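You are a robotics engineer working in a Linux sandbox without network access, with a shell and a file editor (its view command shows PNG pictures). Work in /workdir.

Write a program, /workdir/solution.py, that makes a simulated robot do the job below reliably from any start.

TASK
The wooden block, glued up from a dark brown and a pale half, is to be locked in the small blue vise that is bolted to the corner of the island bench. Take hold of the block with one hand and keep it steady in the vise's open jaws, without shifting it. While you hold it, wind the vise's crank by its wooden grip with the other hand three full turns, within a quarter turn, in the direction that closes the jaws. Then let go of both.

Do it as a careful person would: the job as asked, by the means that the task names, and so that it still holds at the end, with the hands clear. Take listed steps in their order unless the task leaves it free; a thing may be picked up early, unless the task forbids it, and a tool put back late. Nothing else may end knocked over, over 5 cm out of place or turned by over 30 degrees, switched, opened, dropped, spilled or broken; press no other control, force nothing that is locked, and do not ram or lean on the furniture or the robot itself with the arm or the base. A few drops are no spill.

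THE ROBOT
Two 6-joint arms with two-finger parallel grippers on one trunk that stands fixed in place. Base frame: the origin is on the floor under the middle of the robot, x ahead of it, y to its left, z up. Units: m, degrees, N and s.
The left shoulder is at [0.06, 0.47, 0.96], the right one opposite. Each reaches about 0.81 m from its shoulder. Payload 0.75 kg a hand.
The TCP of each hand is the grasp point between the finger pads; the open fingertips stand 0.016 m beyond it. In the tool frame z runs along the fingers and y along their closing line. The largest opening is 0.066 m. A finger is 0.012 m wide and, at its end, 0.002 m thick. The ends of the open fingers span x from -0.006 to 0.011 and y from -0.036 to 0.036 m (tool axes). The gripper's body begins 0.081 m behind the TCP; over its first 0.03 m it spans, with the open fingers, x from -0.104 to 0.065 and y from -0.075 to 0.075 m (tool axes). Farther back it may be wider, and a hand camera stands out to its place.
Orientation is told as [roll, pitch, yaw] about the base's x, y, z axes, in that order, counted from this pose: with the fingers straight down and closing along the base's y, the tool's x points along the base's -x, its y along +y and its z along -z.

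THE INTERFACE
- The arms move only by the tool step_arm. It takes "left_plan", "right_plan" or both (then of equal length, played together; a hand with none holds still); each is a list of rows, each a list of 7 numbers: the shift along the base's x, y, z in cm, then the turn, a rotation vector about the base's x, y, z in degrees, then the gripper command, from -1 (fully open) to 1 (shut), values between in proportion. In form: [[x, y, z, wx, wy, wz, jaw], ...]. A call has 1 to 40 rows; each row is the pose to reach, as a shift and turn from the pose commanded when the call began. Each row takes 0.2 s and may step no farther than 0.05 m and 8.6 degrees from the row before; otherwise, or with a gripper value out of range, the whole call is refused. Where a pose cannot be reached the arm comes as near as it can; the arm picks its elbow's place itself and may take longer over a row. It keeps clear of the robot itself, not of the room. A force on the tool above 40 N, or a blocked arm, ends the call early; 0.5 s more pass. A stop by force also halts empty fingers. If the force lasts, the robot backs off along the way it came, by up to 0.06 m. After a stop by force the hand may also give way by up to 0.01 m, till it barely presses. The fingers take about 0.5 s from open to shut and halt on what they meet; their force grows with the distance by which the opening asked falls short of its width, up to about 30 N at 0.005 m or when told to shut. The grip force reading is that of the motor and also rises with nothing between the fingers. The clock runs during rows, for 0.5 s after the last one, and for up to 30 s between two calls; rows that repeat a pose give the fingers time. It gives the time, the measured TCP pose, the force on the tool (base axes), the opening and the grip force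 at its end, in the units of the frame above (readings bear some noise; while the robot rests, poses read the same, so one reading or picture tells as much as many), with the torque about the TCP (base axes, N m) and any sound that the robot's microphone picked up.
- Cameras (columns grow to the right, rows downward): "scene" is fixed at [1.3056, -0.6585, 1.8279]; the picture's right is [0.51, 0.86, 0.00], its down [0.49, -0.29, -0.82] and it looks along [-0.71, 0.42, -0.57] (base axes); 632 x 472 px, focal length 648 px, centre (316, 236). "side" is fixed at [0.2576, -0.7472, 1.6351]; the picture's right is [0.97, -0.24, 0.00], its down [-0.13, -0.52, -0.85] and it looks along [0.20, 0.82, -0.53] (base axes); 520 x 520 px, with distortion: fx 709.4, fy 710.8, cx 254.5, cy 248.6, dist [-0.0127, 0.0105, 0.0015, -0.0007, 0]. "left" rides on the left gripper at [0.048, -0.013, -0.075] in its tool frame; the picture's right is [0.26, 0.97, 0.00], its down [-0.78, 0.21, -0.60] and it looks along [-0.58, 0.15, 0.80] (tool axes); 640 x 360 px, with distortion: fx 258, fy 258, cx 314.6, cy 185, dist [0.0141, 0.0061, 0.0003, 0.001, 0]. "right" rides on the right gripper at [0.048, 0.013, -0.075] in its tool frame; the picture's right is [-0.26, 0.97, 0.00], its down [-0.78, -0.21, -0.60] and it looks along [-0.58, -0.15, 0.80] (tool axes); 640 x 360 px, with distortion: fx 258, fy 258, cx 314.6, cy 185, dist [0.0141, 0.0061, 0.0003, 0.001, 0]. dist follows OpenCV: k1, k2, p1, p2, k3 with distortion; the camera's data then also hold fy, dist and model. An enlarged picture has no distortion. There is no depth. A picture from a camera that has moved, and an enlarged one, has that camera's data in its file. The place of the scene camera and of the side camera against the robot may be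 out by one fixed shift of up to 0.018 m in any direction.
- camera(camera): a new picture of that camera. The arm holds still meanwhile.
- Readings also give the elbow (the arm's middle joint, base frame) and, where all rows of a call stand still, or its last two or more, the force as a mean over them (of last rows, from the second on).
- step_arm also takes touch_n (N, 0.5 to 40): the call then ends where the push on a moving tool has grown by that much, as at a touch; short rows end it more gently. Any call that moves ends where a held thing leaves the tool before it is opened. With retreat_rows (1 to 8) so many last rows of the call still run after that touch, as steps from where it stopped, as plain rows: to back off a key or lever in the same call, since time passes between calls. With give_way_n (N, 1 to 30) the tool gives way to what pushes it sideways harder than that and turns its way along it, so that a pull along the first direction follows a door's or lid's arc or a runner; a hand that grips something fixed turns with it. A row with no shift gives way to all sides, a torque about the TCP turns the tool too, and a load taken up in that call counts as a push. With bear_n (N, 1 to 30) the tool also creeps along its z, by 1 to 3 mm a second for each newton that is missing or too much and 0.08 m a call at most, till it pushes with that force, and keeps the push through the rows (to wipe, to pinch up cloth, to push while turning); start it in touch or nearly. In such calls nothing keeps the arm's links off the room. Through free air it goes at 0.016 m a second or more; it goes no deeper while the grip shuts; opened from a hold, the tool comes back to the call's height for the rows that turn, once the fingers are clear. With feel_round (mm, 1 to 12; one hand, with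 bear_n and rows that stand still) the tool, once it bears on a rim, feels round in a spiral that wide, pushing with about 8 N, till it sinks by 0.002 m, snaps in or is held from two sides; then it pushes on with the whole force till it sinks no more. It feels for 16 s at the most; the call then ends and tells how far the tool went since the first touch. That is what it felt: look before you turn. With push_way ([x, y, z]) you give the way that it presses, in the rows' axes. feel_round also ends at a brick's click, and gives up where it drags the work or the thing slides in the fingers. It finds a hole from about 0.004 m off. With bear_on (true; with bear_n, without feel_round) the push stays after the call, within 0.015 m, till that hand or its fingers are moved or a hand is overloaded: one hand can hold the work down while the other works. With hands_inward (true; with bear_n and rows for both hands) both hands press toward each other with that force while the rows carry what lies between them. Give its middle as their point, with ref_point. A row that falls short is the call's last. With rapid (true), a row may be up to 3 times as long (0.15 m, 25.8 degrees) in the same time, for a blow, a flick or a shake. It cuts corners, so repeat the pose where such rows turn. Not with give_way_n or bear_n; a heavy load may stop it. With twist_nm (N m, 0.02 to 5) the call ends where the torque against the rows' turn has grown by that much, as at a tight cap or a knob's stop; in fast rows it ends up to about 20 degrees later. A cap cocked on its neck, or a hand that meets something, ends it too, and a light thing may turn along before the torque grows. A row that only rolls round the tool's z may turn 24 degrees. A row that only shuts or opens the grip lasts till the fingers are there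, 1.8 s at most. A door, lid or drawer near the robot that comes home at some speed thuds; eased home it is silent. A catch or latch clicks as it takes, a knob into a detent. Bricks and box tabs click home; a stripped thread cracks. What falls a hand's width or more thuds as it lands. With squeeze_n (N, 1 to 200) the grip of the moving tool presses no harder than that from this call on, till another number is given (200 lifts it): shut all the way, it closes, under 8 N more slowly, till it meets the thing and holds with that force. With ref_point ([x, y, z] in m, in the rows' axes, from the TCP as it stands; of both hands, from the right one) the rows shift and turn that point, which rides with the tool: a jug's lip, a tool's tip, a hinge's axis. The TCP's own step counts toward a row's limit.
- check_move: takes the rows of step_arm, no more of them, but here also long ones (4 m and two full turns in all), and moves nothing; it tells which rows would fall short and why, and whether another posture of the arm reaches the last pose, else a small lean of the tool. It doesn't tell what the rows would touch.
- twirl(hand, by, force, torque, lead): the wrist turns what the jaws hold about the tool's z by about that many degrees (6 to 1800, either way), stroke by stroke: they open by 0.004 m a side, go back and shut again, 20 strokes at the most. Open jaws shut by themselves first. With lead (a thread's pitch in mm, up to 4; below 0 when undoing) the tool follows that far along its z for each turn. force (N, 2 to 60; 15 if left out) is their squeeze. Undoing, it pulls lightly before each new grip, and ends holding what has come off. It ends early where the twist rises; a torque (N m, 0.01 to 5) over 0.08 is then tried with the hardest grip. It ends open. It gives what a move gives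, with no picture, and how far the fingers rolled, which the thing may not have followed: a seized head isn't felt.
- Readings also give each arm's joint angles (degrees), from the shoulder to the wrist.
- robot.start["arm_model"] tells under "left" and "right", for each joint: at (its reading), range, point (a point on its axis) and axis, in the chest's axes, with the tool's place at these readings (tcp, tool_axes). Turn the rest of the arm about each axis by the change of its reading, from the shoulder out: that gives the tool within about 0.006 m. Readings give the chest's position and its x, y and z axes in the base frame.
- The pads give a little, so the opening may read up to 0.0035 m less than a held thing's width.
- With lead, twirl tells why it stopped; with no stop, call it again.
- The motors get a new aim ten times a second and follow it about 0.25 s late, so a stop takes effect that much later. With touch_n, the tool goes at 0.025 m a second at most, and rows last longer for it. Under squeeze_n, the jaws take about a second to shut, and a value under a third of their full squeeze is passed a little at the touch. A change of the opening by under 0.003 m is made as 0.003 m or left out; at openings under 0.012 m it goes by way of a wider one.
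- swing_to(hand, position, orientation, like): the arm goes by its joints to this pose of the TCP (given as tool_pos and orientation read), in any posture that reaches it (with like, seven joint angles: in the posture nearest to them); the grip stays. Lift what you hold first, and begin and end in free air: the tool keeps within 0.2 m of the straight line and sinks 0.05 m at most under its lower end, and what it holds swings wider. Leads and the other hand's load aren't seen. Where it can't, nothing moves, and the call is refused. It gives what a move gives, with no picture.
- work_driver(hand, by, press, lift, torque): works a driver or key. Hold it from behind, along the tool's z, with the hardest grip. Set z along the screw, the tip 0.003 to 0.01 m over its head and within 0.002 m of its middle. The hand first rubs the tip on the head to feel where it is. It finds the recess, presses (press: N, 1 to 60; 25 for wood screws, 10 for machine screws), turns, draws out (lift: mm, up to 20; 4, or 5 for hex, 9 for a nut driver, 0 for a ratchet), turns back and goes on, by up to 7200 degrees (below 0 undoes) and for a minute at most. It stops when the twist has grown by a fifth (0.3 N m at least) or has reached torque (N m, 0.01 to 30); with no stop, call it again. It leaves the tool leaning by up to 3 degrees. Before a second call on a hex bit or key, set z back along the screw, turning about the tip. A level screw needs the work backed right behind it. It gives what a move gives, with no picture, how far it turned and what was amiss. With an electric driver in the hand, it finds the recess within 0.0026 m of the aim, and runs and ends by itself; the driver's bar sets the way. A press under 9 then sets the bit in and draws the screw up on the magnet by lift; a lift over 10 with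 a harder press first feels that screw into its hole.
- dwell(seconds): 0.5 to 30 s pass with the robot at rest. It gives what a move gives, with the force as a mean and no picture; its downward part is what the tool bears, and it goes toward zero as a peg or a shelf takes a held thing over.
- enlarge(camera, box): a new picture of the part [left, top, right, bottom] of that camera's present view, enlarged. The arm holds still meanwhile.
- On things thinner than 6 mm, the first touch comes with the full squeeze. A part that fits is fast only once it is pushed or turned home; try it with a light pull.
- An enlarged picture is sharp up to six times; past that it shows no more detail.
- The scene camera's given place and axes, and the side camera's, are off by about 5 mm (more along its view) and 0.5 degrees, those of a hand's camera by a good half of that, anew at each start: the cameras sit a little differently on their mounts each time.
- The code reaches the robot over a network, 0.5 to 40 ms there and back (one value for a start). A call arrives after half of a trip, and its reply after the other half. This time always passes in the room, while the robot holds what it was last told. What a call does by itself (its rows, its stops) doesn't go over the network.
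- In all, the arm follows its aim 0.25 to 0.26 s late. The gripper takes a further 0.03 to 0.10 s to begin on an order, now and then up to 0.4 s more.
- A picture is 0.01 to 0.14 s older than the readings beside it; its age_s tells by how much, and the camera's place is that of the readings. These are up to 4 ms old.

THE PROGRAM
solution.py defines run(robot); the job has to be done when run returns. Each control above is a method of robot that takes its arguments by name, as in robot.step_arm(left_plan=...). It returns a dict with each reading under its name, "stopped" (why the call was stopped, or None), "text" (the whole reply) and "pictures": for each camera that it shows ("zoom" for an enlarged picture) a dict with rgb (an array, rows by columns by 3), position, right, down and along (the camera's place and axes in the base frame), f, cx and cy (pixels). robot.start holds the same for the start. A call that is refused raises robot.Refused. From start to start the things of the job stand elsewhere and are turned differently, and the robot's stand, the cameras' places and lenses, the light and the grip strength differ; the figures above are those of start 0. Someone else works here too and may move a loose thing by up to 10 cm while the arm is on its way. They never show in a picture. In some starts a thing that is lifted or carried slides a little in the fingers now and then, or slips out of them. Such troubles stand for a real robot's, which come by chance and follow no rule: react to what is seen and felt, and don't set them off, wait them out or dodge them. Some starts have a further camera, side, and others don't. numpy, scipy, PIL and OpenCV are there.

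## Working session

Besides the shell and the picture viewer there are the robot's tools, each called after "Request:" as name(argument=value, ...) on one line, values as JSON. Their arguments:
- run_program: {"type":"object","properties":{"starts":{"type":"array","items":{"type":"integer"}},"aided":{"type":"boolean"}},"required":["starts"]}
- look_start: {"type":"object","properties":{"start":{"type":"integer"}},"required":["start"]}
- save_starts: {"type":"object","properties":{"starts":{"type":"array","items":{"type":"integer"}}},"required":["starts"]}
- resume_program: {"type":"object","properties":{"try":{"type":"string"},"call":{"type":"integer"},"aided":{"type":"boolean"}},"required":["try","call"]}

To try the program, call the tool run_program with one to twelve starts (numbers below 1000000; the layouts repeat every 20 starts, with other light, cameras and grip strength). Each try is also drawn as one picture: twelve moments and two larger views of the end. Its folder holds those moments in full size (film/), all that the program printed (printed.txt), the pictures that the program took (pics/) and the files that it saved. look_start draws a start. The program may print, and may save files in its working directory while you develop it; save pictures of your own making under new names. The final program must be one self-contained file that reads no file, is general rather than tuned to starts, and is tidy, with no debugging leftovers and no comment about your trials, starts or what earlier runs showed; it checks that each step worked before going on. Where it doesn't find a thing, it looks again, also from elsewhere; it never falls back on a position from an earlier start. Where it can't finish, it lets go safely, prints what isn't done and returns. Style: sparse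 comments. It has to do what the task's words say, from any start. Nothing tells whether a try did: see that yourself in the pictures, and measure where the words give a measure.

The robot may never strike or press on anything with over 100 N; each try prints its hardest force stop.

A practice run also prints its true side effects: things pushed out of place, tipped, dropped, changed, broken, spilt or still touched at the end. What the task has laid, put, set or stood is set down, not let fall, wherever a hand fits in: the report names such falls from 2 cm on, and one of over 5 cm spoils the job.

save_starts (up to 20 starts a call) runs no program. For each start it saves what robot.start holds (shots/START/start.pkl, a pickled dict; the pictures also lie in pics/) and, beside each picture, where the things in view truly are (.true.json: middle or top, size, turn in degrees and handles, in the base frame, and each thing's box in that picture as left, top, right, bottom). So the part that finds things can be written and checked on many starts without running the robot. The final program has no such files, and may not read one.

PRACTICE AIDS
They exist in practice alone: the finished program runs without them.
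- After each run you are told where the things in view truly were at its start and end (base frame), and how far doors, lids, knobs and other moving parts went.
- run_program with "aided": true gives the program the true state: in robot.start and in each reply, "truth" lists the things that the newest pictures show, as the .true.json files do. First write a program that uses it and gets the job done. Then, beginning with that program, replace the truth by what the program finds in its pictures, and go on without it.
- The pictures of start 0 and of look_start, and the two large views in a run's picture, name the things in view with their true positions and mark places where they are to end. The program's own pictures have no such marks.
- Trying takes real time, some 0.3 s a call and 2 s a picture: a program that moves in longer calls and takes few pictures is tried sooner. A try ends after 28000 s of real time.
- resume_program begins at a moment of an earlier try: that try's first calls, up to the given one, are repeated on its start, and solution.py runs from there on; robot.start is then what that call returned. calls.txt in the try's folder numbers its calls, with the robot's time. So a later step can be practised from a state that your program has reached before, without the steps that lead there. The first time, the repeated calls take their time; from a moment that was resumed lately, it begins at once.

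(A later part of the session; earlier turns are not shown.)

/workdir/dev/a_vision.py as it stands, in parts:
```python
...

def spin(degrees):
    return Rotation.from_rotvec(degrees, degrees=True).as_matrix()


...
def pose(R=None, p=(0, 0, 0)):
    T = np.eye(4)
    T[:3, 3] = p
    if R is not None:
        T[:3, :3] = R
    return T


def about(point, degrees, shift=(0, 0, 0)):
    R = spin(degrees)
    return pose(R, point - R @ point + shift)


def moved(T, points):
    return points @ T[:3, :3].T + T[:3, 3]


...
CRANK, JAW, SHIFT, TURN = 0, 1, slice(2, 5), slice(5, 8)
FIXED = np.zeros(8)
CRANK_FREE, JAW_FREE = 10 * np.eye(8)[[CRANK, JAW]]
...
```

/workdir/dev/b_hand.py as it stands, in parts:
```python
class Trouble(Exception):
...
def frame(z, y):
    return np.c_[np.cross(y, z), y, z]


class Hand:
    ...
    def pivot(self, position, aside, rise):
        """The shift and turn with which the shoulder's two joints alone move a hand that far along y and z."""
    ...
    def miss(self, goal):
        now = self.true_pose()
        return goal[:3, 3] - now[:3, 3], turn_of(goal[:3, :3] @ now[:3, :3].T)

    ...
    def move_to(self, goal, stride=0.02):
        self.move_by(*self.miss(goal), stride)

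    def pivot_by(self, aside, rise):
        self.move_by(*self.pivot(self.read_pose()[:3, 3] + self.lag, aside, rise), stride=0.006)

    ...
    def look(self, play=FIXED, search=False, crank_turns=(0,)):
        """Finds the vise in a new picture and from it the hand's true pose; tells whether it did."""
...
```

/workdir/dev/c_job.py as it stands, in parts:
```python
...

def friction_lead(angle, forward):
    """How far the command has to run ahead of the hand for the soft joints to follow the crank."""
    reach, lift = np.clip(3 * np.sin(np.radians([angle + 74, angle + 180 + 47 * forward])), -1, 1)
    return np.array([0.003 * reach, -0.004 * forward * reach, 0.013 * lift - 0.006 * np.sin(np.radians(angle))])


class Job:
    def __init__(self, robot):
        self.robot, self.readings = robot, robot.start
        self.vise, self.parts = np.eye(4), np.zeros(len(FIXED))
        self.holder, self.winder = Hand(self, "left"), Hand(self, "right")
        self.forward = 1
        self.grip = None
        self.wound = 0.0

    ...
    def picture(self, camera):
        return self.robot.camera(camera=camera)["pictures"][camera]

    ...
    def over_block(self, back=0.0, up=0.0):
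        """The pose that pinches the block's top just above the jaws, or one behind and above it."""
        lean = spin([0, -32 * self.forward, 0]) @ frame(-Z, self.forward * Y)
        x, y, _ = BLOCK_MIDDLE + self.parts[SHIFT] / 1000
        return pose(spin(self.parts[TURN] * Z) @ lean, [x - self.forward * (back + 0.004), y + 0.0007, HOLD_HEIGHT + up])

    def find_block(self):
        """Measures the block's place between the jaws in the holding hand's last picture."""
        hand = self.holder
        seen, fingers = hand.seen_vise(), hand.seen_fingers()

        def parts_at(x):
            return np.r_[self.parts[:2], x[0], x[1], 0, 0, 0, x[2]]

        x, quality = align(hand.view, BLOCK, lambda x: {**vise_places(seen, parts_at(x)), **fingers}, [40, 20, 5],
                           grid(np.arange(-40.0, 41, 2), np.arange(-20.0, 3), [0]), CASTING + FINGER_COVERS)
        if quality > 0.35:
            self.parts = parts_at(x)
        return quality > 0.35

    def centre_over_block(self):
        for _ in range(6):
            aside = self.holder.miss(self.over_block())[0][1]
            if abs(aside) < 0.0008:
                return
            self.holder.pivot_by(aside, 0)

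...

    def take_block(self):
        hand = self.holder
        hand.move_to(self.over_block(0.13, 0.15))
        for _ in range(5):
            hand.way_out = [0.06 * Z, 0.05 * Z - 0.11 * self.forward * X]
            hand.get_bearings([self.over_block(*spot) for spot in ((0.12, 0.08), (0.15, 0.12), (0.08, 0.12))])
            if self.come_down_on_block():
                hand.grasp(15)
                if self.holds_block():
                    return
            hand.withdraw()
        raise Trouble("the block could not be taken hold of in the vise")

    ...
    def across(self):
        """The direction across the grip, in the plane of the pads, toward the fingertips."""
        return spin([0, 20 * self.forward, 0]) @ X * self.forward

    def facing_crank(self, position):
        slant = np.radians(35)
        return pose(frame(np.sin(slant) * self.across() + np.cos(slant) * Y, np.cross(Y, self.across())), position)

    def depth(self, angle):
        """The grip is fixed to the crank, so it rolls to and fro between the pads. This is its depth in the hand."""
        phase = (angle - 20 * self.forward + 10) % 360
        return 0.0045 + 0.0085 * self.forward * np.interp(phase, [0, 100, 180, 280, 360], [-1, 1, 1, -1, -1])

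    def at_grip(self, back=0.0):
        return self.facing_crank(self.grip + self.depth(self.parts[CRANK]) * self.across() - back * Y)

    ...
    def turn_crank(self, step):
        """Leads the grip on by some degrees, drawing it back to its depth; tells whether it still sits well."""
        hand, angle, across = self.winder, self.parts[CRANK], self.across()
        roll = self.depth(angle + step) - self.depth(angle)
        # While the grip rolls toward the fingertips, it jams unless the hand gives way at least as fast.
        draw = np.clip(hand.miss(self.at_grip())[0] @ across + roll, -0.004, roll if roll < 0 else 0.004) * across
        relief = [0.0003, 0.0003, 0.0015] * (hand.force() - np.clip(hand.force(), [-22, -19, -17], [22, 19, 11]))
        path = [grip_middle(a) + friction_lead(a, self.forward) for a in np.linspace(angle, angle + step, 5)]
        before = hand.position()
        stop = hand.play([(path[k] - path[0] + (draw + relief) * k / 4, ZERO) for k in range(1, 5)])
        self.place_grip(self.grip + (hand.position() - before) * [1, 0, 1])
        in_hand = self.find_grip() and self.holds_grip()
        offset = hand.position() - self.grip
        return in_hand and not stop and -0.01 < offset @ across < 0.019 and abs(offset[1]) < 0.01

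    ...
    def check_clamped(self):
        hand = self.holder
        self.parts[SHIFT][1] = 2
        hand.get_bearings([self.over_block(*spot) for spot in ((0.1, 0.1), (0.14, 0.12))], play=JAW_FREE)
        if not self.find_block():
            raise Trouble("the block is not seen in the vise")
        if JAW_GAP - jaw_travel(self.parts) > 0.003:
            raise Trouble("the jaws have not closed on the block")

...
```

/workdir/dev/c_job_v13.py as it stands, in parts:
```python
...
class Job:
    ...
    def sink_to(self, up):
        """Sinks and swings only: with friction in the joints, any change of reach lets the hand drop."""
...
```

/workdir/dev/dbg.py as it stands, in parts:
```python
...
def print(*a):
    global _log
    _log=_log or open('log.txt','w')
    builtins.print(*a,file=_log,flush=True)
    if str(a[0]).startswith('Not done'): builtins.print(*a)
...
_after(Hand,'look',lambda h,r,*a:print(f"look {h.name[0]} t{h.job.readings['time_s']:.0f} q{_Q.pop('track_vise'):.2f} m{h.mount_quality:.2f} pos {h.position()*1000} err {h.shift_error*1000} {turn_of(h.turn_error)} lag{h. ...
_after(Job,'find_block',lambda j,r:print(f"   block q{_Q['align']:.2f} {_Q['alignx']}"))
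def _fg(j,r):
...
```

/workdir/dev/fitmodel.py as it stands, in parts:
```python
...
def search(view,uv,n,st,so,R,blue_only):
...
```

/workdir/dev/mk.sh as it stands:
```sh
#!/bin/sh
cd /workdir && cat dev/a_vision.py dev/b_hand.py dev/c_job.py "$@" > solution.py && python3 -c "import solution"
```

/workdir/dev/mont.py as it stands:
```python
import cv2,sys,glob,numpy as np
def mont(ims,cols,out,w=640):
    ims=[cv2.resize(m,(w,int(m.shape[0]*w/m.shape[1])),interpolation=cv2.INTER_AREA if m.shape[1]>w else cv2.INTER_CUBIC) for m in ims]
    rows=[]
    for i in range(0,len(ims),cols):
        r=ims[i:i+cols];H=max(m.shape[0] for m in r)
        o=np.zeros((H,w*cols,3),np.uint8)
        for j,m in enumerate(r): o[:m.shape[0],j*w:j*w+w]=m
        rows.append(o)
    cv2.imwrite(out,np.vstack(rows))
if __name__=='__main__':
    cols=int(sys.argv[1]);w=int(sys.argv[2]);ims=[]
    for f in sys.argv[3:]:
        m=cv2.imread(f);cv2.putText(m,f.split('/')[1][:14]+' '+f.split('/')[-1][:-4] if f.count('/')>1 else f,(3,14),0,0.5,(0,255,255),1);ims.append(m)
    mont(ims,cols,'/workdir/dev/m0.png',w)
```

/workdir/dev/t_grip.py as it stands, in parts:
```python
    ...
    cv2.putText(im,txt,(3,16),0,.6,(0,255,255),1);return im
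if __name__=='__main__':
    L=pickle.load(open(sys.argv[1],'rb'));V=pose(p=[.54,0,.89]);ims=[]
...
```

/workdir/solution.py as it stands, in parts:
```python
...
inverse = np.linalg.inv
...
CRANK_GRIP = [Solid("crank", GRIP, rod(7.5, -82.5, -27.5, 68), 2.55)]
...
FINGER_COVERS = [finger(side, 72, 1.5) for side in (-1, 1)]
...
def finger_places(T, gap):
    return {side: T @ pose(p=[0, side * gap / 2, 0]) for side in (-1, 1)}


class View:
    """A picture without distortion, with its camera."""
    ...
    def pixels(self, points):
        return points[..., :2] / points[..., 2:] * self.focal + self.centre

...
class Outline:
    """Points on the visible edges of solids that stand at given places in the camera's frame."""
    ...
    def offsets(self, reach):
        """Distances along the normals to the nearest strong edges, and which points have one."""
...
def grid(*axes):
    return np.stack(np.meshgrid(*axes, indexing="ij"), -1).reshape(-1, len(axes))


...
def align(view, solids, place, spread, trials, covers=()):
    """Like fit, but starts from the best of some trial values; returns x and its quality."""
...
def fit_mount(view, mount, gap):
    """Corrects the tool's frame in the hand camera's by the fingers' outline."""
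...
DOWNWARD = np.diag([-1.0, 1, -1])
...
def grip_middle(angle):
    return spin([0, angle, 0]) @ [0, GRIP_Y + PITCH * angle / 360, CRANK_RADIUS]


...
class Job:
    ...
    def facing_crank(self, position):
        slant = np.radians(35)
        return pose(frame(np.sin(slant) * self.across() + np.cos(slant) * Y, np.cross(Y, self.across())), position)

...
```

```bash
cd /workdir && python3 - <<'E'
p='dev/c_job.py';s=open(p).read()
old=s[s.index('    def centre_over_block(self'):s.index('    def take_block(self')]
new='''    def sink_to(self, up, sag):
        """Sinks by the shoulder alone, so that no other joint reverses. It sticks and slips, hence the nudges."""
        hand = self.holder
        (_, aside, rise), _ = hand.miss(self.over_block(up=up))
        hand.pivot_by(aside, rise + sag - hand.lag[2])
        for _ in range(6):
            (_, aside, rise), _ = hand.miss(self.over_block(up=up))
            if abs(aside) < 0.001 and rise > -0.003:
                return
            hand.pivot_by(aside, -0.001 * (rise < -0.003))

    def come_down_on_block(self):
        hand = self.holder
        hand.move_to(self.over_block(0.05, 0.05))
        for stride in (0.006, 0.003):
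            sag = hand.lag[2]
            if not self.find_block():
                return False
            goal = self.over_block()
            shift, turn = hand.pivot(goal[:3, 3], 0, 0.043)
            hand.move_to(about(goal[:3, 3], turn, shift) @ goal, stride)
        for up in (0.012, 0):
            if not self.find_block():
                return False
            self.sink_to(up, sag)
        shift, turn = hand.miss(self.over_block())
        return np.all(np.abs(shift) < [0.012, 0.0025, 0.0035]) and np.linalg.norm(turn) < 3

'''
s=s.replace(old,new)
s=s.replace('''    def find_block(self):
        """Measures the block's place between the jaws in the holding hand's last picture."""
        hand = self.holder
''','''    def find_block(self, play=FIXED):
        """Measures the holding hand's pose and the block's place between the jaws in a new picture."""
        hand = self.holder
        if not hand.look(play):
            return False
''')
s=s.replace('''        if not self.find_block():
            raise Trouble("the block is not seen''','''        if not self.find_block(JAW_FREE):
            raise Trouble("the block is not seen''')
old=s[s.index('def friction_lead('):s.index('class Job:')]
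new='''def friction_lead(angle, forward):
    """How far the command has to run ahead of the hand for the soft joints to follow the crank."""
    reach = np.clip(3 * sin(angle + 74), -1, 1)
    lift = np.clip(0.75 * forward - 3 * sin(angle + 47 * forward), -1, 1)
    return np.array([3 * reach, -4 * forward * reach, 3 * reach * forward + 13 * lift - 6 * sin(angle)]) / 1000


'''
s=s.replace(old,new)
s=s.replace('''        slant = np.radians(35)
        return pose(frame(np.sin(slant) * self.across() + np.cos(slant) * Y, np.cross(Y, self.across())), position)''','''        return pose(frame(sin(35) * self.across() + sin(55) * Y, np.cross(Y, self.across())), position)''')
old=s[s.index('        roll = self.depth'):s.index('        relief = ')]
new='''        miss, roll = hand.miss(self.at_grip())[0], self.depth(angle + step) - self.depth(angle)
        # While the grip rolls toward the fingertips, it jams unless the hand gives way at least as fast.
        draw = np.clip(miss @ across + roll, -0.004, roll if roll < 0 else 0.004) * across
        draw += np.clip(0.3 * miss[1], -0.001, 0.001) * Y
'''
s=s.replace(old,new)
s=s.replace("self.depth(self.parts[CRANK]) * self.across() - back * Y)","self.depth(self.parts[CRANK]) * self.across() + (0.002 - back) * Y)")
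s=s.replace("-0.01 < offset @ across < 0.019 and abs(offset[1]) < 0.01","-0.01 < offset @ across < 0.02 and -0.008 < offset[1] < 0.01")
open(p,'w').write(s)
p='dev/a_vision.py';s=open(p).read()
s=s.replace('''def spin(degrees):''','''def sin(degrees):
    return np.sin(np.radians(degrees))


def spin(degrees):''')
open(p,'w').write(s)
E
dev/mk.sh dev/dbg.py
```

```text
(no output)
```

Request:
run_program(starts=[2,6,7], aided=true)

```text
start 2: the program crashed; ended at 172 s after 168 calls; force stops 0; side effects: none; picture: runs/017_start2/film.png
truly, at the start (base frame, m): glued block middle [0.54, 0.141, 0.935], turned 0.0 degrees; vise crank middle [0.54, -0.025, 0.922], turned to 0.0 degrees (shut 0.0, open 1800.0); pouring medium pump middle [0.515, 0.38, 1.025], slid to -0.0 (shut 0.0, open 0.013); pouring medium jar middle [0.5, 0.38, 0.921], turned 90.0 degrees; resin lamp plug middle [0.492, 0.64, 0.935], turned 90.0 degrees; vise jaw middle [0.54, 0.066, 0.917], slid to 0.0 (shut -0.001, open 0.041); resin lamp cord middle [0.549, 0.614, 0.863]
truly, at the end (base frame, m): glued block middle [0.541, 0.143, 0.935], turned 0.0 degrees; vise crank middle [0.548, -0.001, 0.921], turned to 1094.8 degrees (shut 0.0, open 1800.0); vise jaw middle [0.54, 0.09, 0.917], slid to 0.0243 (shut -0.001, open 0.041); pouring medium pump middle [0.515, 0.38, 1.025], slid to -0.0 (shut 0.0, open 0.013); pouring medium jar middle [0.5, 0.38, 0.921], turned 90.0 degrees; badge press lever middle [0.802, 0.246, 1.143], turned to -0.0 degrees (shut 0.0, open 80.0); badge press ram middle [0.84, 0.21, 0.946], slid to -0.0 (shut -0.001, open 0.036)
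truly, parts that move: vise crank turns from 0 (shut) to 1800 (open) degrees: 0 at the start, 0 to 1094.9 on the way, 1094.8 at the end; pouring medium pump slides from 0 (shut) to 13 (open) mm: -0 at the start, -0 to -0 on the way, -0 at the end; vise jaw slides from -1 (shut) to 41 (open) mm: 0 at the start, 0 to 24.3 on the way, 24.3 at the end; badge press lever turns from 0 (shut) to 80 (open) degrees: -0 at the start, -0 to -0 on the way, -0 at the end; badge press ram slides from -1 (shut) to 36 (open) mm: -0 at the start, -0 to -0 on the way, -0 at the end; badge press die tray slides from 0 (shut) to 85 (open) mm: 0 at the start, 0 to 0 on the way, 0 at the end; resin lamp start button slides from 0 (shut) to 4 (open) mm: -0 at the start, -0 to -0 on the way, -0 at the end
Traceback (most recent call last):
  File "solution.py", line 795, in run
    job.work()
    ~~~~~~~~^^
  File "solution.py", line 789, in work
    self.check_clamped()
    ~~~~~~~~~~~~~~~~~~^^
  File "solution.py", line 770, in check_clamped
    if not self.find_block(JAW_FREE):
           ~~~~~~~~~~~~~~~^^^^^^^^^^
  File "solution.py", line 829, in g
    r=f(self,*a,**k);fn(self,r,*a);return r
                     ~~^^^^^^^^^^^
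TypeError: <lambda>() takes 2 positional arguments but 3 were given

start 6: the program crashed; ended at 160 s after 164 calls; force stops 0; side effects: none; picture: runs/017_start6/film.png
truly, at the start (base frame, m): glued block middle [0.54, 0.141, 0.935], turned 0.0 degrees; vise crank middle [0.54, -0.025, 0.922], turned to 0.0 degrees (shut 0.0, open 1800.0); resin lamp plug middle [0.492, 0.64, 0.935], turned 90.0 degrees; pouring medium pump middle [0.515, 0.38, 1.025], slid to -0.0 (shut 0.0, open 0.013); resin lamp cord middle [0.549, 0.614, 0.863]
truly, at the end (base frame, m): glued block middle [0.542, 0.143, 0.935], turned 0.0 degrees; vise crank middle [0.549, -0.001, 0.921], turned to 1095.6 degrees (shut 0.0, open 1800.0); vise jaw middle [0.54, 0.091, 0.917], slid to 0.0243 (shut -0.001, open 0.041); pouring medium pump middle [0.515, 0.38, 1.025], slid to -0.0 (shut 0.0, open 0.013); pouring medium jar middle [0.5, 0.38, 0.921], turned 90.0 degrees; badge press lever middle [0.802, 0.246, 1.143], turned to -0.0 degrees (shut 0.0, open 80.0); badge press ram middle [0.84, 0.21, 0.946], slid to -0.0 (shut -0.001, open 0.036)
truly, parts that move: vise crank turns from 0 (shut) to 1800 (open) degrees: 0 at the start, 0 to 1095.7 on the way, 1095.6 at the end; pouring medium pump slides from 0 (shut) to 13 (open) mm: -0 at the start, -0 to -0 on the way, -0 at the end; vise jaw slides from -1 (shut) to 41 (open) mm: 0 at the start, 0 to 24.3 on the way, 24.3 at the end; badge press lever turns from 0 (shut) to 80 (open) degrees: -0 at the start, -0 to -0 on the way, -0 at the end; badge press ram slides from -1 (shut) to 36 (open) mm: -0 at the start, -0 to -0 on the way, -0 at the end; badge press die tray slides from 0 (shut) to 85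 (open) mm: 0 at the start, 0 to 0 on the way, 0 at the end; resin lamp start button slides from 0 (shut) to 4 (open) mm: -0 at the start, -0 to -0 on the way, -0 at the end
Traceback (most recent call last):
  File "solution.py", line 795, in run
    job.work()
    ~~~~~~~~^^
  File "solution.py", line 789, in work
    self.check_clamped()
    ~~~~~~~~~~~~~~~~~~^^
  File "solution.py", line 770, in check_clamped
    if not self.find_block(JAW_FREE):
           ~~~~~~~~~~~~~~~^^^^^^^^^^
  File "solution.py", line 829, in g
    r=f(self,*a,**k);fn(self,r,*a);return r
                     ~~^^^^^^^^^^^
TypeError: <lambda>() takes 2 positional arguments but 3 were given

start 7: the program crashed; ended at 159 s after 157 calls; force stops 0; side effects: none; picture: runs/017_start7/film.png
truly, at the start (base frame, m): glued block middle [0.59, 0.141, 0.935], turned 0.0 degrees; vise crank middle [0.59, -0.025, 0.922], turned to 0.0 degrees (shut 0.0, open 1800.0); resin lamp plug middle [0.542, 0.64, 0.935], turned 90.0 degrees; paint mixer plug middle [0.542, 0.81, 0.935], turned 90.0 degrees; pouring medium pump middle [0.565, 0.38, 1.025], slid to -0.0 (shut 0.0, open 0.013)
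truly, at the end (base frame, m): glued block middle [0.591, 0.143, 0.935], turned 0.0 degrees; vise crank middle [0.598, -0.001, 0.921], turned to 1094.8 degrees (shut 0.0, open 1800.0); vise jaw middle [0.59, 0.09, 0.917], slid to 0.0243 (shut -0.001, open 0.041); pouring medium pump middle [0.565, 0.38, 1.025], slid to -0.0 (shut 0.0, open 0.013); pouring medium jar middle [0.55, 0.38, 0.921], turned 90.0 degrees; badge press lever middle [0.852, 0.246, 1.143], turned to -0.0 degrees (shut 0.0, open 80.0); badge press ram middle [0.89, 0.21, 0.946], slid to -0.0 (shut -0.001, open 0.036)
truly, parts that move: vise crank turns from 0 (shut) to 1800 (open) degrees: 0 at the start, 0 to 1094.9 on the way, 1094.8 at the end; pouring medium pump slides from 0 (shut) to 13 (open) mm: -0 at the start, -0 to -0 on the way, -0 at the end; vise jaw slides from -1 (shut) to 41 (open) mm: 0 at the start, 0 to 24.3 on the way, 24.3 at the end; badge press lever turns from 0 (shut) to 80 (open) degrees: -0 at the start, -0 to -0 on the way, -0 at the end; badge press ram slides from -1 (shut) to 36 (open) mm: -0 at the start, -0 to -0 on the way, -0 at the end; badge press die tray slides from 0 (shut) to 85 (open) mm: 0 at the start, 0 to 0 on the way, 0 at the end; resin lamp start button slides from 0 (shut) to 4 (open) mm: -0 at the start, -0 to -0 on the way, -0 at the end
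Traceback (most recent call last):
  File "solution.py", line 795, in run
    job.work()
    ~~~~~~~~^^
  File "solution.py", line 789, in work
    self.check_clamped()
    ~~~~~~~~~~~~~~~~~~^^
  File "solution.py", line 770, in check_clamped
    if not self.find_block(JAW_FREE):
           ~~~~~~~~~~~~~~~^^^^^^^^^^
  File "solution.py", line 829, in g
    r=f(self,*a,**k);fn(self,r,*a);return r
                     ~~^^^^^^^^^^^
TypeError: <lambda>() takes 2 positional arguments but 3 were given
```

```bash
cd /workdir && python3 dev/sum.py 017 w; python3 dev/sum.py 017 l | awk '/==/{print} /open l 0 /{print p; print} {p=$0}'
```

```text
== 017_start2
-0 u-4 v-56 F-12,-7,3 l2,2,8 open | -0 u-4 v3 F-13,-9,3 l2,1,9 open | 16 u-0 v3 F-15,-10,7 l3,1,6 | 33 u4 v3 F-13,-8,7 l2,0,3 | 49 u7 v4 F-10,-5,9 l2,-0,-1 | 66 u9 v4 F-6,-2,9 l0,-0,-4 | 92 u8 v2 F-8,-3,8 l1,1,2 | 108 u12 v2 F2,-0,5 l-3,5,4 | 120 u10 v2 F12,4,4 l-7,9,6 | 137 u8 v2 F15,6,-1 l-6,9,14 | 156 u9 v2 F13,4,-0 l-6,9,15 | 176 u13 v2 F14,5,0 l-5,9,18 | 198 u14 v2 F19,9,-2 l-5,9,20 | 220 u13 v2 F19,10,-2 l-6,9,22 | 240 u10 v2 F19,11,-7 l-6,10,23 | 257 u7 v1 F20,10,-9 l-8,10,28 | 273 u4 v1 F23,16,-12 l-7,9,34 | 284 u2 v-2 F15,12,-15 l-3,8,46 | 300 u-1 v-3 F7,6,-15 l1,6,53 | 319 u-3 v-2 F-0,-4,-9 l2,5,46 | 342 u-8 v-2 F-15,-14,-1 l2,6,28 | 366 u-9 v-0 F-19,-16,-1 l2,5,21 | 386 u-7 v2 F-19,-15,2 l3,3,18 | 407 u-4 v4 F-20,-12,5 l3,2,17 | 425 u-0 v5 F-18,-12,5 l5,0,14 | 440 u6 v6 F-15,-6,7 l4,-1,8 | 460 u9 v6 F-16,-9,8 l3,0,7 | 465 u10 v6 F3,-1,6 l-4,4,-0 | 480 u9 v6 F10,5,4 l-7,7,4 | 496 u8 v6 F14,6,-1 l-6,8,12 | 516 u10 v6 F13,6,-3 l-4,6,15 | 539 u14 v5 F16,10,-6 l-2,5,18 | 561 u15 v4 F17,13,-9 l-2,5,20 | 582 u14 v3 F20,13,-9 l-4,6,22 | 603 u11 v3 F19,13,-12 l-4,6,23 | 620 u8 v1 F21,14,-11 l-6,8,28 | 634 u6 v-0 F21,16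,-19 l-4,6,36 | 646 u3 v-2 F13,9,-19 l1,5,45 | 657 u4 v-3 F4,5,-22 l5,3,54 | 673 u4 v-3 F-2,-0,-15 l5,3,45 | 690 u3 v-4 F-15,-12,-5 l5,4,33 | 707 u5 v-3 F-18,-17,-1 l3,5,22 | 722 u8 v-1 F-19,-16,1 l2,4,21 | 737 u10 v1 F-20,-16,2 l2,4,19 | 750 u13 v2 F-19,-13,4 l2,3,15 | 764 u16 v3 F-17,-11,6 l1,2,10 | 776 u18 v3 F-12,-8,8 l-0,2,4 | 787 u20 v3 F-6,-2,11 l-2,2,-5 | 808 u18 v0 F-2,-1,9 l-4,4,-3 | 828 u16 v-0 F13,7,3 l-9,9,0 | 850 u12 v-1 F14,4,-0 l-10,14,14 | 874 u15 v-0 F17,6,-6 l-7,14,24 | 899 u18 v-0 F19,6,-10 l-6,14,29 | 920 u16 v0 F18,7,-12 l-7,15,32 | 940 u14 v-0 F18,8,-11 l-8,15,34 | 960 u11 v0 F15,4,-15 l-9,16,36 | 979 u9 v0 F17,4,-16 l-10,16,38 | 995 u6 v1 F21,12,-17 l-9,14,44 | 1009 u3 v-0 F12,5,-22 l-4,11,53 | 1018 u3 v0 F2,-0,-21 l1,8,58 | 1035 u3 v1 F-4,-6,-15 l1,7,48 | 1051 u3 v1 F-14,-15,-8 l2,8,37 | 1066 u4 v2 F-19,-18,-3 l2,7,27 | 1081 u6 v5 F-18,-17,-2 l2,5,25 | 1091 u9 v7 F-22,-16,0 l4,2,22 | 1094 u10 v8 F-22,-17,1 l5,0,22 | 
 steps 64 q>0.57 r 67.2..69.2 u -8.9..19.7 v -3.7..7.7 |F|<33 end 1094.4 L [ -1.8 139.7  86.3]..[  0.  143.4  86.9]
  L [ -1.8 141.4  86.8] grasp@0(u0,v0)
  lq 0.74 0.71 0.75 0.76 0.58 0.58 0.60 0.60 0.60 0.66 0.61 | bq 0.77 0.75 0.73 0.48 | [' j-0.4']
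== 017_start6
-0 u-4 v-59 F-13,-8,2 l3,2,10 open | -0 u-3 v1 F-13,-11,2 l2,3,11 open | 14 u0 v3 F-18,-13,3 l5,1,9 | 33 u4 v3 F-17,-11,5 l2,1,7 | 48 u7 v3 F-14,-8,8 l3,0,2 | 64 u10 v3 F-10,-5,9 l1,0,-2 | 85 u10 v2 F-8,-4,9 l0,1,-1 | 112 u12 v1 F-17,-12,9 l-0,6,8 | 123 u11 v0 F16,8,-0 l-6,9,12 | 140 u9 v1 F16,6,0 l-6,11,20 | 159 u12 v1 F16,6,0 l-6,11,21 | 181 u15 v1 F14,6,-4 l-5,12,23 | 202 u14 v1 F18,7,-5 l-7,12,26 | 222 u11 v1 F20,7,-6 l-8,13,28 | 243 u9 v1 F19,7,-9 l-9,13,29 | 262 u6 v1 F18,9,-9 l-10,13,32 | 279 u3 v1 F22,14,-14 l-9,10,38 | 290 u0 v-2 F10,6,-16 l-2,9,49 | 307 u-3 v-2 F0,-4,-14 l2,7,52 | 328 u-5 v-1 F-10,-12,-2 l2,7,37 | 350 u-8 v-0 F-19,-16,2 l4,7,21 | 373 u-7 v2 F-21,-17,1 l2,5,19 | 393 u-4 v4 F-21,-15,2 l4,3,17 | 413 u-1 v4 F-22,-14,6 l4,2,16 | 430 u4 v5 F-19,-11,7 l5,0,11 | 448 u7 v5 F-18,-12,8 l5,-0,8 | 464 u10 v6 F-18,-14,10 l2,3,7 | 467 u11 v6 F15,7,4 l-8,6,-2 | 484 u8 v6 F12,3,3 l-10,10,5 | 501 u8 v5 F13,6,-1 l-7,10,12 | 523 u11 v6 F18,8,-5 l-5,9,14 | 545 u15 v5 F18,10,-7 l-5,8,17 | 568 u16 v5 F20,12,-9 l-6,8,19 | 589 u13 v5 F22,14,-9 l-6,7,20 | 610 u10 v4 F20,15,-13 l-7,7,21 | 627 u7 v3 F20,15,-15 l-7,7,25 | 638 u4 v0 F22,20,-19 l-2,5,39 | 648 u2 v-3 F10,9,-21 l3,5,50 | 662 u2 v-3 F-2,0,-20 l6,3,53 | 678 u4 v-4 F-6,-5,-13 l5,3,44 | 695 u4 v-4 F-17,-16,-4 l4,4,31 | 711 u6 v-3 F-20,-17,-2 l3,4,24 | 726 u8 v-1 F-22,-18,-1 l3,3,24 | 740 u10 v1 F-22,-17,0 l4,2,21 | 754 u13 v1 F-21,-14,4 l3,2,18 | 768 u15 v2 F-19,-13,6 l2,2,12 | 780 u17 v2 F-14,-9,8 l1,2,4 | 792 u19 v2 F-6,-6,10 l-2,2,-3 | 815 u17 v-0 F-2,-3,8 l-5,6,-0 | 831 u15 v-1 F15,5,3 l-12,11,4 | 853 u12 v-1 F18,5,-2 l-11,16,18 | 876 u14 v-0 F18,4,-7 l-9,16,24 | 897 u16 v0 F19,6,-9 l-11,16,28 | 922 u16 v2 F19,8,-11 l-9,16,29 | 941 u13 v2 F18,7,-13 l-11,16,32 | 962 u11 v2 F19,6,-16 l-12,16,33 | 981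 u8 v2 F16,7,-15 l-13,16,35 | 999 u5 v2 F26,15,-18 l-11,13,39 | 1006 u3 v1 F12,6,-23 l-3,10,55 | 1014 u4 v1 F8,6,-25 l3,7,61 | 1029 u3 v0 F-2,-2,-17 l5,5,53 | 1046 u3 v0 F-15,-15,-9 l5,6,40 | 1062 u4 v1 F-19,-17,-2 l4,5,29 | 1078 u6 v2 F-15,-17,-1 l3,4,25 | 1090 u9 v4 F-22,-18,-0 l5,3,23 | 1094 u10 v4 F-23,-18,1 l6,1,23 | 
 steps 64 q>0.69 r 67.5..68.5 u -8.2..19.0 v -3.8..5.8 |F|<35 end 1094.1 L [-1.000e-01  1.414e+02  8.680e+01]..[  0.8 143.5  87.5]
  L [ -0.7 142.9  87.2] grasp@0(u0,v0)
  lq 0.66 0.71 0.71 0.73 0.55 0.66 0.60 0.56 0.63 0.63 0.56 | bq 0.77 0.71 0.67 0.56 | [' j-0.5']
== 017_start7
-1 u-4 v-56 F-16,-9,4 l2,2,13 open | -0 u-5 v2 F-15,-11,3 l2,3,12 open | 17 u-1 v4 F-21,-13,5 l4,1,11 | 35 u4 v4 F-13,-10,5 l2,1,9 | 51 u7 v4 F-20,-11,8 l1,1,5 | 66 u9 v4 F-13,-7,10 l1,0,-1 | 86 u9 v3 F-12,-6,11 l1,1,-1 | 110 u13 v3 F-15,-11,10 l-1,4,6 | 133 u15 v2 F14,7,-0 l-2,7,21 | 162 u19 v3 F24,13,-5 l2,8,33 | 183 u17 v2 F23,14,-7 l1,8,36 | 203 u14 v2 F21,13,-10 l1,7,39 | 225 u12 v2 F19,12,-10 l2,7,40 | 244 u10 v2 F18,12,-12 l1,7,42 | 265 u7 v2 F17,13,-9 l-0,7,42 | 282 u4 v1 F17,13,-13 l2,4,47 | 292 u4 v-0 F4,5,-14 l7,2,60 | 307 u5 v-0 F1,2,-14 l7,0,65 | 325 u3 v-1 F-13,-5,-8 l8,2,53 | 347 u-2 v-1 F-22,-14,-0 l5,3,38 | 368 u-4 v-1 F-26,-18,0 l4,4,34 | 389 u-4 v-0 F-27,-17,0 l4,3,32 | 405 u-0 v3 F-30,-18,2 l6,1,27 | 414 u7 v6 F-26,-14,6 l7,-2,15 | 428 u10 v6 F-21,-10,9 l4,-3,10 | 440 u11 v6 F-13,-5,11 l4,-3,1 | 463 u12 v4 F-2,-1,8 l2,0,4 | 474 u12 v3 F11,8,4 l-5,5,4 | 502 u15 v2 F21,12,-1 l-1,7,25 | 528 u18 v2 F23,14,-4 l1,8,30 | 550 u18 v2 F22,13,-6 l1,8,33 | 572 u15 v2 F22,14,-8 l2,8,35 | 592 u12 v2 F20,13,-8 l2,8,37 | 611 u10 v2 F16,9,-10 l0,8,40 | 630 u7 v2 F18,14,-8 l-0,7,41 | 645 u4 v0 F17,15,-12 l3,5,50 | 654 u4 v-1 F3,5,-16 l8,2,64 | 667 u6 v-1 F1,2,-15 l9,1,70 |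 689 u3 v-1 F-13,-6,-6 l7,3,54 | 711 u-2 v-1 F-23,-16,-0 l4,4,39 | 731 u-5 v-2 F-26,-16,0 l4,4,37 | 753 u-4 v1 F-30,-20,-1 l3,3,34 | 767 u-1 v3 F-30,-18,4 l6,1,27 | 779 u6 v6 F-26,-14,7 l5,-2,20 | 791 u10 v7 F-20,-11,9 l5,-4,10 | 805 u12 v6 F-12,-5,10 l3,-3,3 | 819 u13 v6 F6,5,5 l-2,0,-1 | 836 u11 v5 F13,8,2 l-4,5,5 | 863 u14 v4 F22,12,-2 l-1,6,24 | 891 u19 v2 F22,13,-5 l2,6,30 | 913 u18 v3 F22,16,-6 l2,6,34 | 934 u16 v3 F21,15,-6 l2,6,36 | 954 u14 v2 F20,15,-8 l1,6,38 | 974 u11 v2 F17,13,-10 l1,6,39 | 992 u9 v2 F23,17,-12 l1,5,43 | 1008 u5 v-0 F16,13,-11 l4,3,49 | 1019 u5 v-1 F-1,-1,-13 l8,1,61 | 1036 u5 v-1 F-2,-2,-10 l8,0,58 | 1054 u3 v-1 F-16,-11,-1 l8,2,44 | 1071 u4 v-1 F-23,-17,-1 l7,2,35 | 1087 u5 v-0 F-25,-19,0 l6,2,34 | 1094 u7 v2 F-27,-19,1 l6,2,33 | 
 steps 60 q>0.44 r 67.3..70.4 u -4.7..19.1 v -1.6..6.7 |F|<36 end 1093.9 L [ -2.8 140.9  84.6]..[ -1.4 143.3  85.4]
  L [ -2.4 142.6  85.4] grasp@0(u0,v0)
  lq 0.70 0.72 0.61 0.71 0.56 0.56 0.54 0.55 0.56 0.60 0.64 | bq 0.72 0.58 0.61 0.59 | [' j-0.9']
== 017_start2
 mv [-0.5 -0.8 -1. ] [ 0.1, 0.1, -0.1] -> [ -1.8 142.5 87.8] lag[ 1.8 -2.2 4.1]
 open l 0 -> 0.0356 13.0 pos [ -1.8 141.4 86.8]
== 017_start6
 mv [ 0.6 -0. -11.9] [0.8, 0.9, 0. ] -> [ -0.7 142.7 89.2] lag[ 2. -0.1 2.5]
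 open l 0 -> 0.0354 16.0 pos [ -0.7 142.9 87.2]
== 017_start7
 mv [ 0.2 -0.6 -10.6] [ 0.6, 0.8, -0. ] -> [ -2.3 142.7 85.8] lag[ 1.7 -0.5 4.8]
 open l 0 -> 0.0356 12.8 pos [ -2.4 142.6 85.4]
```

```bash
cd /workdir && sed -i "s/_after(Job,'find_block',lambda j,r:/_after(Job,'find_block',lambda j,r,*a:/" dev/dbg.py && python3 - <<'E'
import re,glob
for d in ('016_start5','017_start7','013_start17'):
    f=f'runs/{d}/log.txt' if d[:3]!='013' else f'runs/{d}/printed.txt'
    L=[l for l in open(f) if l.startswith(('grip','look'))]
    pics=sorted(glob.glob(f'runs/{d}/pics/*.png'))
    print(d,len(L),len(pics),pics[:6])
    off=len(pics)-len(L)
    for i,l in enumerate(L):
        q=float(re.search(r' q(\S+)',l)[1])
        if l.startswith('grip') and q<0.52: print('  ',pics[i+off],l[:60])
E
```

```text
016_start5 95 99 ['runs/016_start5/pics/000_left.png', 'runs/016_start5/pics/000_right.png', 'runs/016_start5/pics/000_scene.png', 'runs/016_start5/pics/000_side.png', 'runs/016_start5/pics/004_left.png', 'runs/016_start5/pics/006_left.png']
   runs/016_start5/pics/193_right.png grip t185 q0.37 a  743.5 r68.8 u  6.4 v-0.8 dy-0.4 F[-25.2, 
017_start7 73 77 ['runs/017_start7/pics/000_left.png', 'runs/017_start7/pics/000_right.png', 'runs/017_start7/pics/000_scene.png', 'runs/017_start7/pics/000_side.png', 'runs/017_start7/pics/004_left.png', 'runs/017_start7/pics/006_left.png']
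   runs/017_start7/pics/094_right.png grip t91 q0.46 a  502.1 r67.7 u 14.9 v 1.9 dy 0.3 F[20.7, 12
   runs/017_start7/pics/098_right.png grip t94 q0.50 a  550.3 r68.0 u 17.7 v 1.6 dy-0.0 F[22.2, 13
   runs/017_start7/pics/141_right.png grip t124 q0.44 a  890.7 r67.4 u 19.1 v 2.5 dy 0.6 F[21.8, 1
013_start17 112 116 ['runs/013_start17/pics/000_left.png', 'runs/013_start17/pics/000_right.png', 'runs/013_start17/pics/000_scene.png', 'runs/013_start17/pics/000_side.png', 'runs/013_start17/pics/004_left.png', 'runs/013_start17/pics/006_left.png']
   runs/013_start17/pics/070_right.png grip t74 q0.49 a  214.4 r67.4 u  6.1 v-9.8 dy 3.2 F[18.4, 14
   runs/013_start17/pics/172_right.png grip t160 q0.35 a  606.0 r67.5 u -2.1 v 0.3 dy 0.8 F[-10.0, 
```

```bash
cd /workdir && python3 dev/mont.py 2 640 runs/016_start5/pics/193_right.png runs/017_start7/pics/141_right.png runs/013_start17/pics/172_right.png runs/017_start7/pics/094_right.png
```

```text
(no output)
```

View /workdir/dev/m0.png

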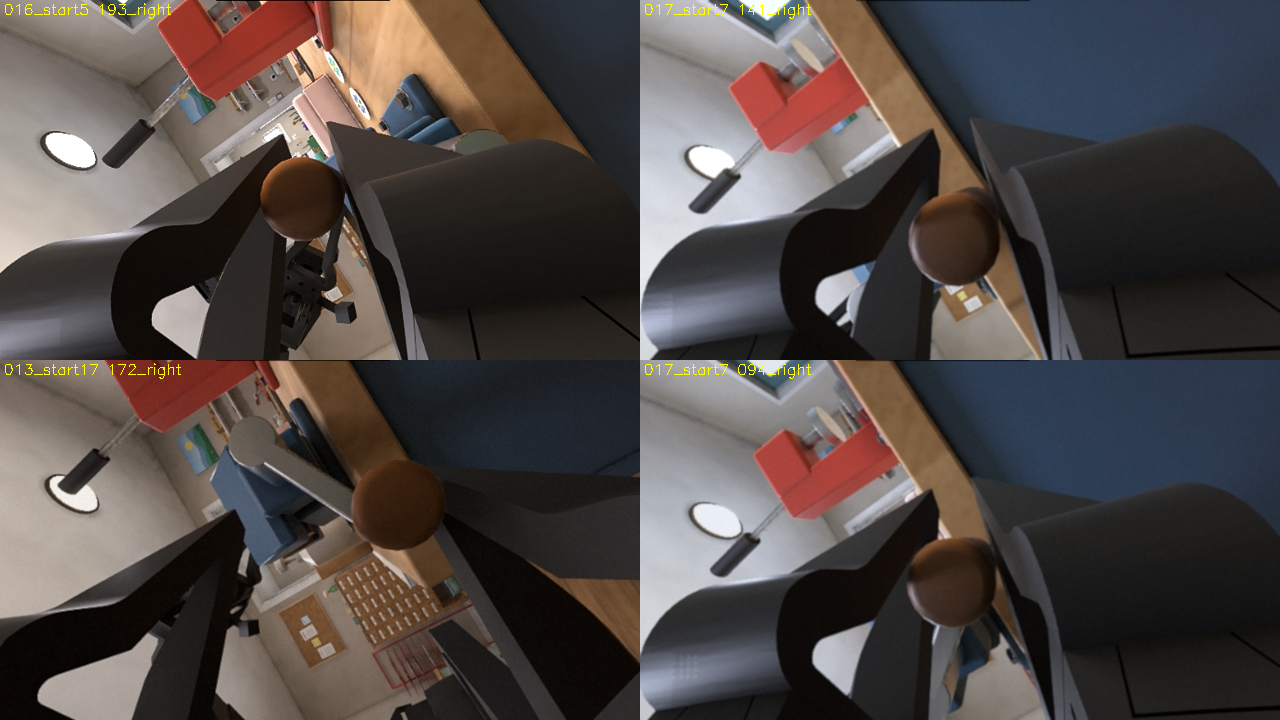

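```bash
cd /workdir && dev/mk.sh && cat > dev/t_gq.py <<'E'
import sys,json,re,glob,pickle;sys.path.insert(0,'/workdir')
from solution import *
from PIL import Image
def load(f):
    d=json.load(open(f.replace('.png','.json')));d['rgb']=np.array(Image.open(f).convert('RGB'));return d
def cases(run):
    L=[l for l in open(f'/workdir/runs/{run}/log.txt') if l.startswith(('grip','look'))]
    pics=sorted(glob.glob(f'/workdir/runs/{run}/pics/*.png'));off=len(pics)-len(L)
    v0=View(load(f'/workdir/runs/{run}/pics/000_right.png'))
    T=pose(spin([0,.5,0])@DOWNWARD,[.3004,-.47,1.1578])
    first=[pics[i+off] for i,l in enumerate(L) if l.startswith('look r')][0]
    mount,q=fit_mount(View(load(first)),inverse(v0.place)@T,0.066)
    j=Job.__new__(Job);j.forward=1
    for i,l in enumerate(L):
        m=re.match(r'grip t\d+ q(\S+) a *(\S+) r\S+ u *(\S+) v *(\S+) .* g(\S+) L',l)
        if not m: continue
        q,a,u,v,g=map(float,m.groups())
        hand=j.facing_crank(u/1000*j.across()+v/1000*Y)
        yield pics[i+off],q,mount@inverse(hand)@pose(p=-grip_middle(0)),finger_places(mount,g/1000)
def fitgrip(view,crank,fingers,model):
    place=lambda x:{"crank":crank@pose(p=x/1000),**fingers}
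    x,q=align(view,model,place,[10,5,10],grid(np.arange(-12.,13),[-4,0,4],np.arange(-12.,13)),FINGER_COVERS)
    return x,q,place
if __name__=='__main__':
    out=[]
    for run in('016_start5','017_start7'):
        cs=sorted(cases(run),key=lambda c:c[1])
        for f,q0,crank,fingers in cs[:3]+cs[-1:]:
            view=View(load(f));x,q,place=fitgrip(view,crank,fingers,CRANK_GRIP)
            o=Outline(view,CRANK_GRIP,place(x),covers=FINGER_COVERS);off,fo=o.offsets(2)
            c=o.pixels.mean(0).astype(int);im=np.clip(view.rgb*1.6,0,255).astype(np.uint8)
            im=cv2.resize(im[c[1]-75:c[1]+75,c[0]-75:c[0]+75],None,fx=2,fy=2,interpolation=cv2.INTER_CUBIC)
            for p,a,b in zip(o.pixels,off,fo): cv2.circle(im,tuple(int(t) for t in (p-c+75.5)*2),1,(0,255,0) if b and abs(a)<1 else (255,0,0),-1)
            print(f[-13:],q0,round(q,2),x.round(1),len(off));out.append(im)
    Image.fromarray(np.vstack([np.hstack(out[:4]),np.hstack(out[4:])])).save('/workdir/dev/m0.png')
E
python3 dev/t_gq.py
```

```text
/workdir/dev/t_gq.py:31: RuntimeWarning: Mean of empty slice.
  c=o.pixels.mean(0).astype(int);im=np.clip(view.rgb*1.6,0,255).astype(np.uint8)
numpy/_core/_methods.py:136: RuntimeWarning: invalid value encountered in divide
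  ret = um.true_divide(
/workdir/dev/t_gq.py:31: RuntimeWarning: invalid value encountered in cast
  c=o.pixels.mean(0).astype(int);im=np.clip(view.rgb*1.6,0,255).astype(np.uint8)
/workdir/dev/t_gq.py:32: RuntimeWarning: overflow encountered in scalar subtract
  im=cv2.resize(im[c[1]-75:c[1]+75,c[0]-75:c[0]+75],None,fx=2,fy=2,interpolation=cv2.INTER_CUBIC)
Traceback (most recent call last):
  File "/workdir/dev/t_gq.py", line 32, in <module>
    im=cv2.resize(im[c[1]-75:c[1]+75,c[0]-75:c[0]+75],None,fx=2,fy=2,interpolation=cv2.INTER_CUBIC)
cv2.error: OpenCV(4.12.0) /io/opencv/modules/imgproc/src/resize.cpp:4208: error: (-215:Assertion failed) !ssize.empty() in function 'resize'
```

View /workdir/dev/m0.png

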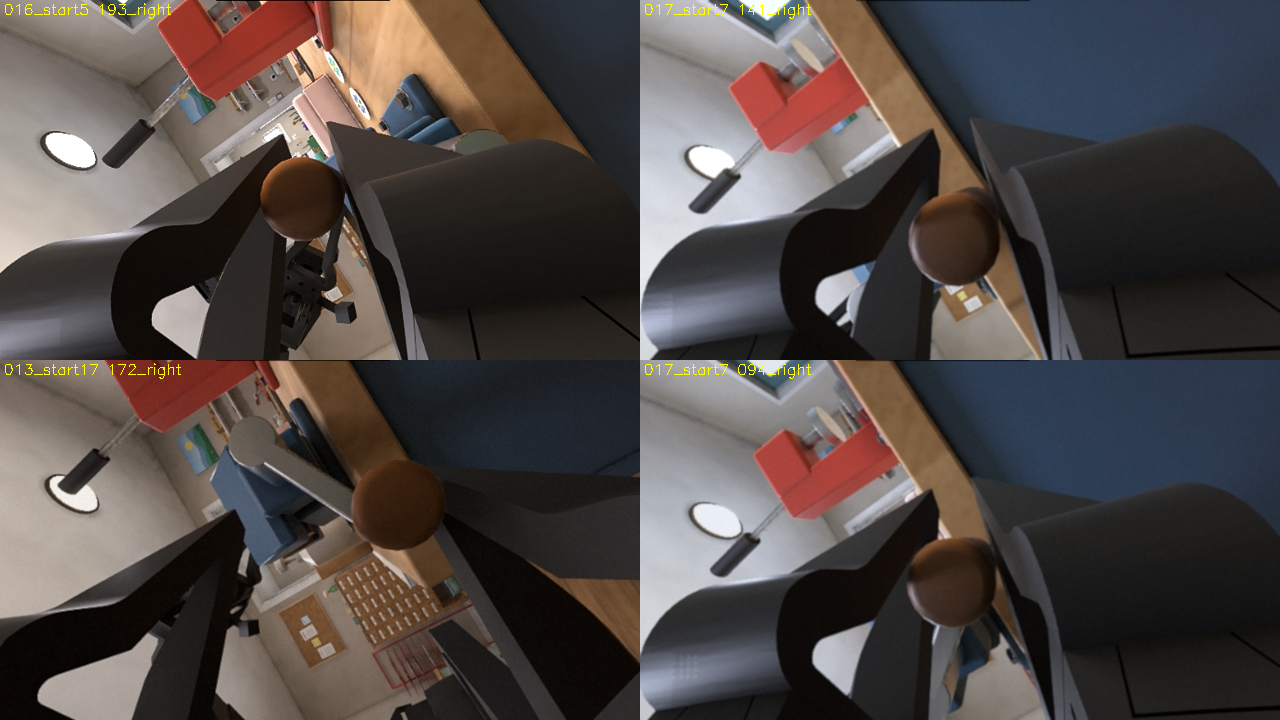

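```bash
cd /workdir && cat runs/016_start5/pics/000_right.json | head -c 600; python3 - <<'E'
import sys;sys.path.insert(0,'dev')
from t_gq import *
for f,q,crank,fingers in list(cases('016_start5'))[:4]:
    view=View(load(f));print(f,q,moved(crank,grip_middle(0)),fingers[1][:3,3]);print(fitgrip(view,crank,fingers,CRANK_GRIP)[:2])
E
```

```text
{"position": [0.2141, -0.1126, 1.2589], "right": [0.2552, 0.9668, -0.0102], "down": [0.7785, -0.1993, 0.5952], "along": [0.5734, -0.1598, -0.8035], "f": 258.0, "cx": 314.6, "cy": 185.0, "fy": 258.0, "dist": [0.0141, 0.0061, 0.0003, 0.001, 0], "model": "radial", "age_s": 0.041}/workdir/runs/016_start5/pics/099_right.png 0.76 [-0.31395338  0.07148762  0.24788373] [-0.29058471  0.07164962  0.18256812]
(array([-0., -0., -0.]), 0)
/workdir/runs/016_start5/pics/102_right.png 0.73 [-0.32268009  0.0759877   0.18948172] [-0.29058471  0.07164962  0.18256812]
(array([-0., -0., -0.]), 0)
/workdir/runs/016_start5/pics/106_right.png 0.77 [-0.32224469  0.07908608  0.18825272] [-0.31316012  0.07630226  0.18629994]
(array([-0., -0., -0.]), 0)
/workdir/runs/016_start5/pics/108_right.png 0.85 [-0.32163074  0.08233559  0.18791549] [-0.31393358  0.07646166  0.1864278 ]
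(array([-0., -0., -0.]), 0)
```

```bash
cd /workdir && sed -i "s#v0=View(load(f'/workdir/runs/{run}/pics/000_right.png'))#v0=View(load('/workdir/start0/pics/000_right.png'))#; s#T=pose(spin(\[0,.5,0\])@DOWNWARD,\[.3004,-.47,1.1578\])#T=pose(spin([0,0,-.2])@spin([0,.5,0])@DOWNWARD,[.3005,-.4702,1.1578])#" dev/t_gq.py && python3 dev/t_gq.py
```

```text
193_right.png 0.37 0.29 [-2.1  1.4 -0.3] 40
167_right.png 0.52 0.64 [ 1.5 -3.2 -0.3] 42
165_right.png 0.53 0.41 [-0.7  1.1  0.9] 44
187_right.png 0.91 0.85 [-0.1  0.  -0.5] 40
141_right.png 0.44 0.47 [-0.4  2.1  0.8] 46
094_right.png 0.46 0.17 [1.  2.2 2.6] 42
098_right.png 0.5 0.47 [-0.8  3.8  0.8] 45
161_right.png 0.88 0.75 [-0.2 -0.2 -1.1] 40
```

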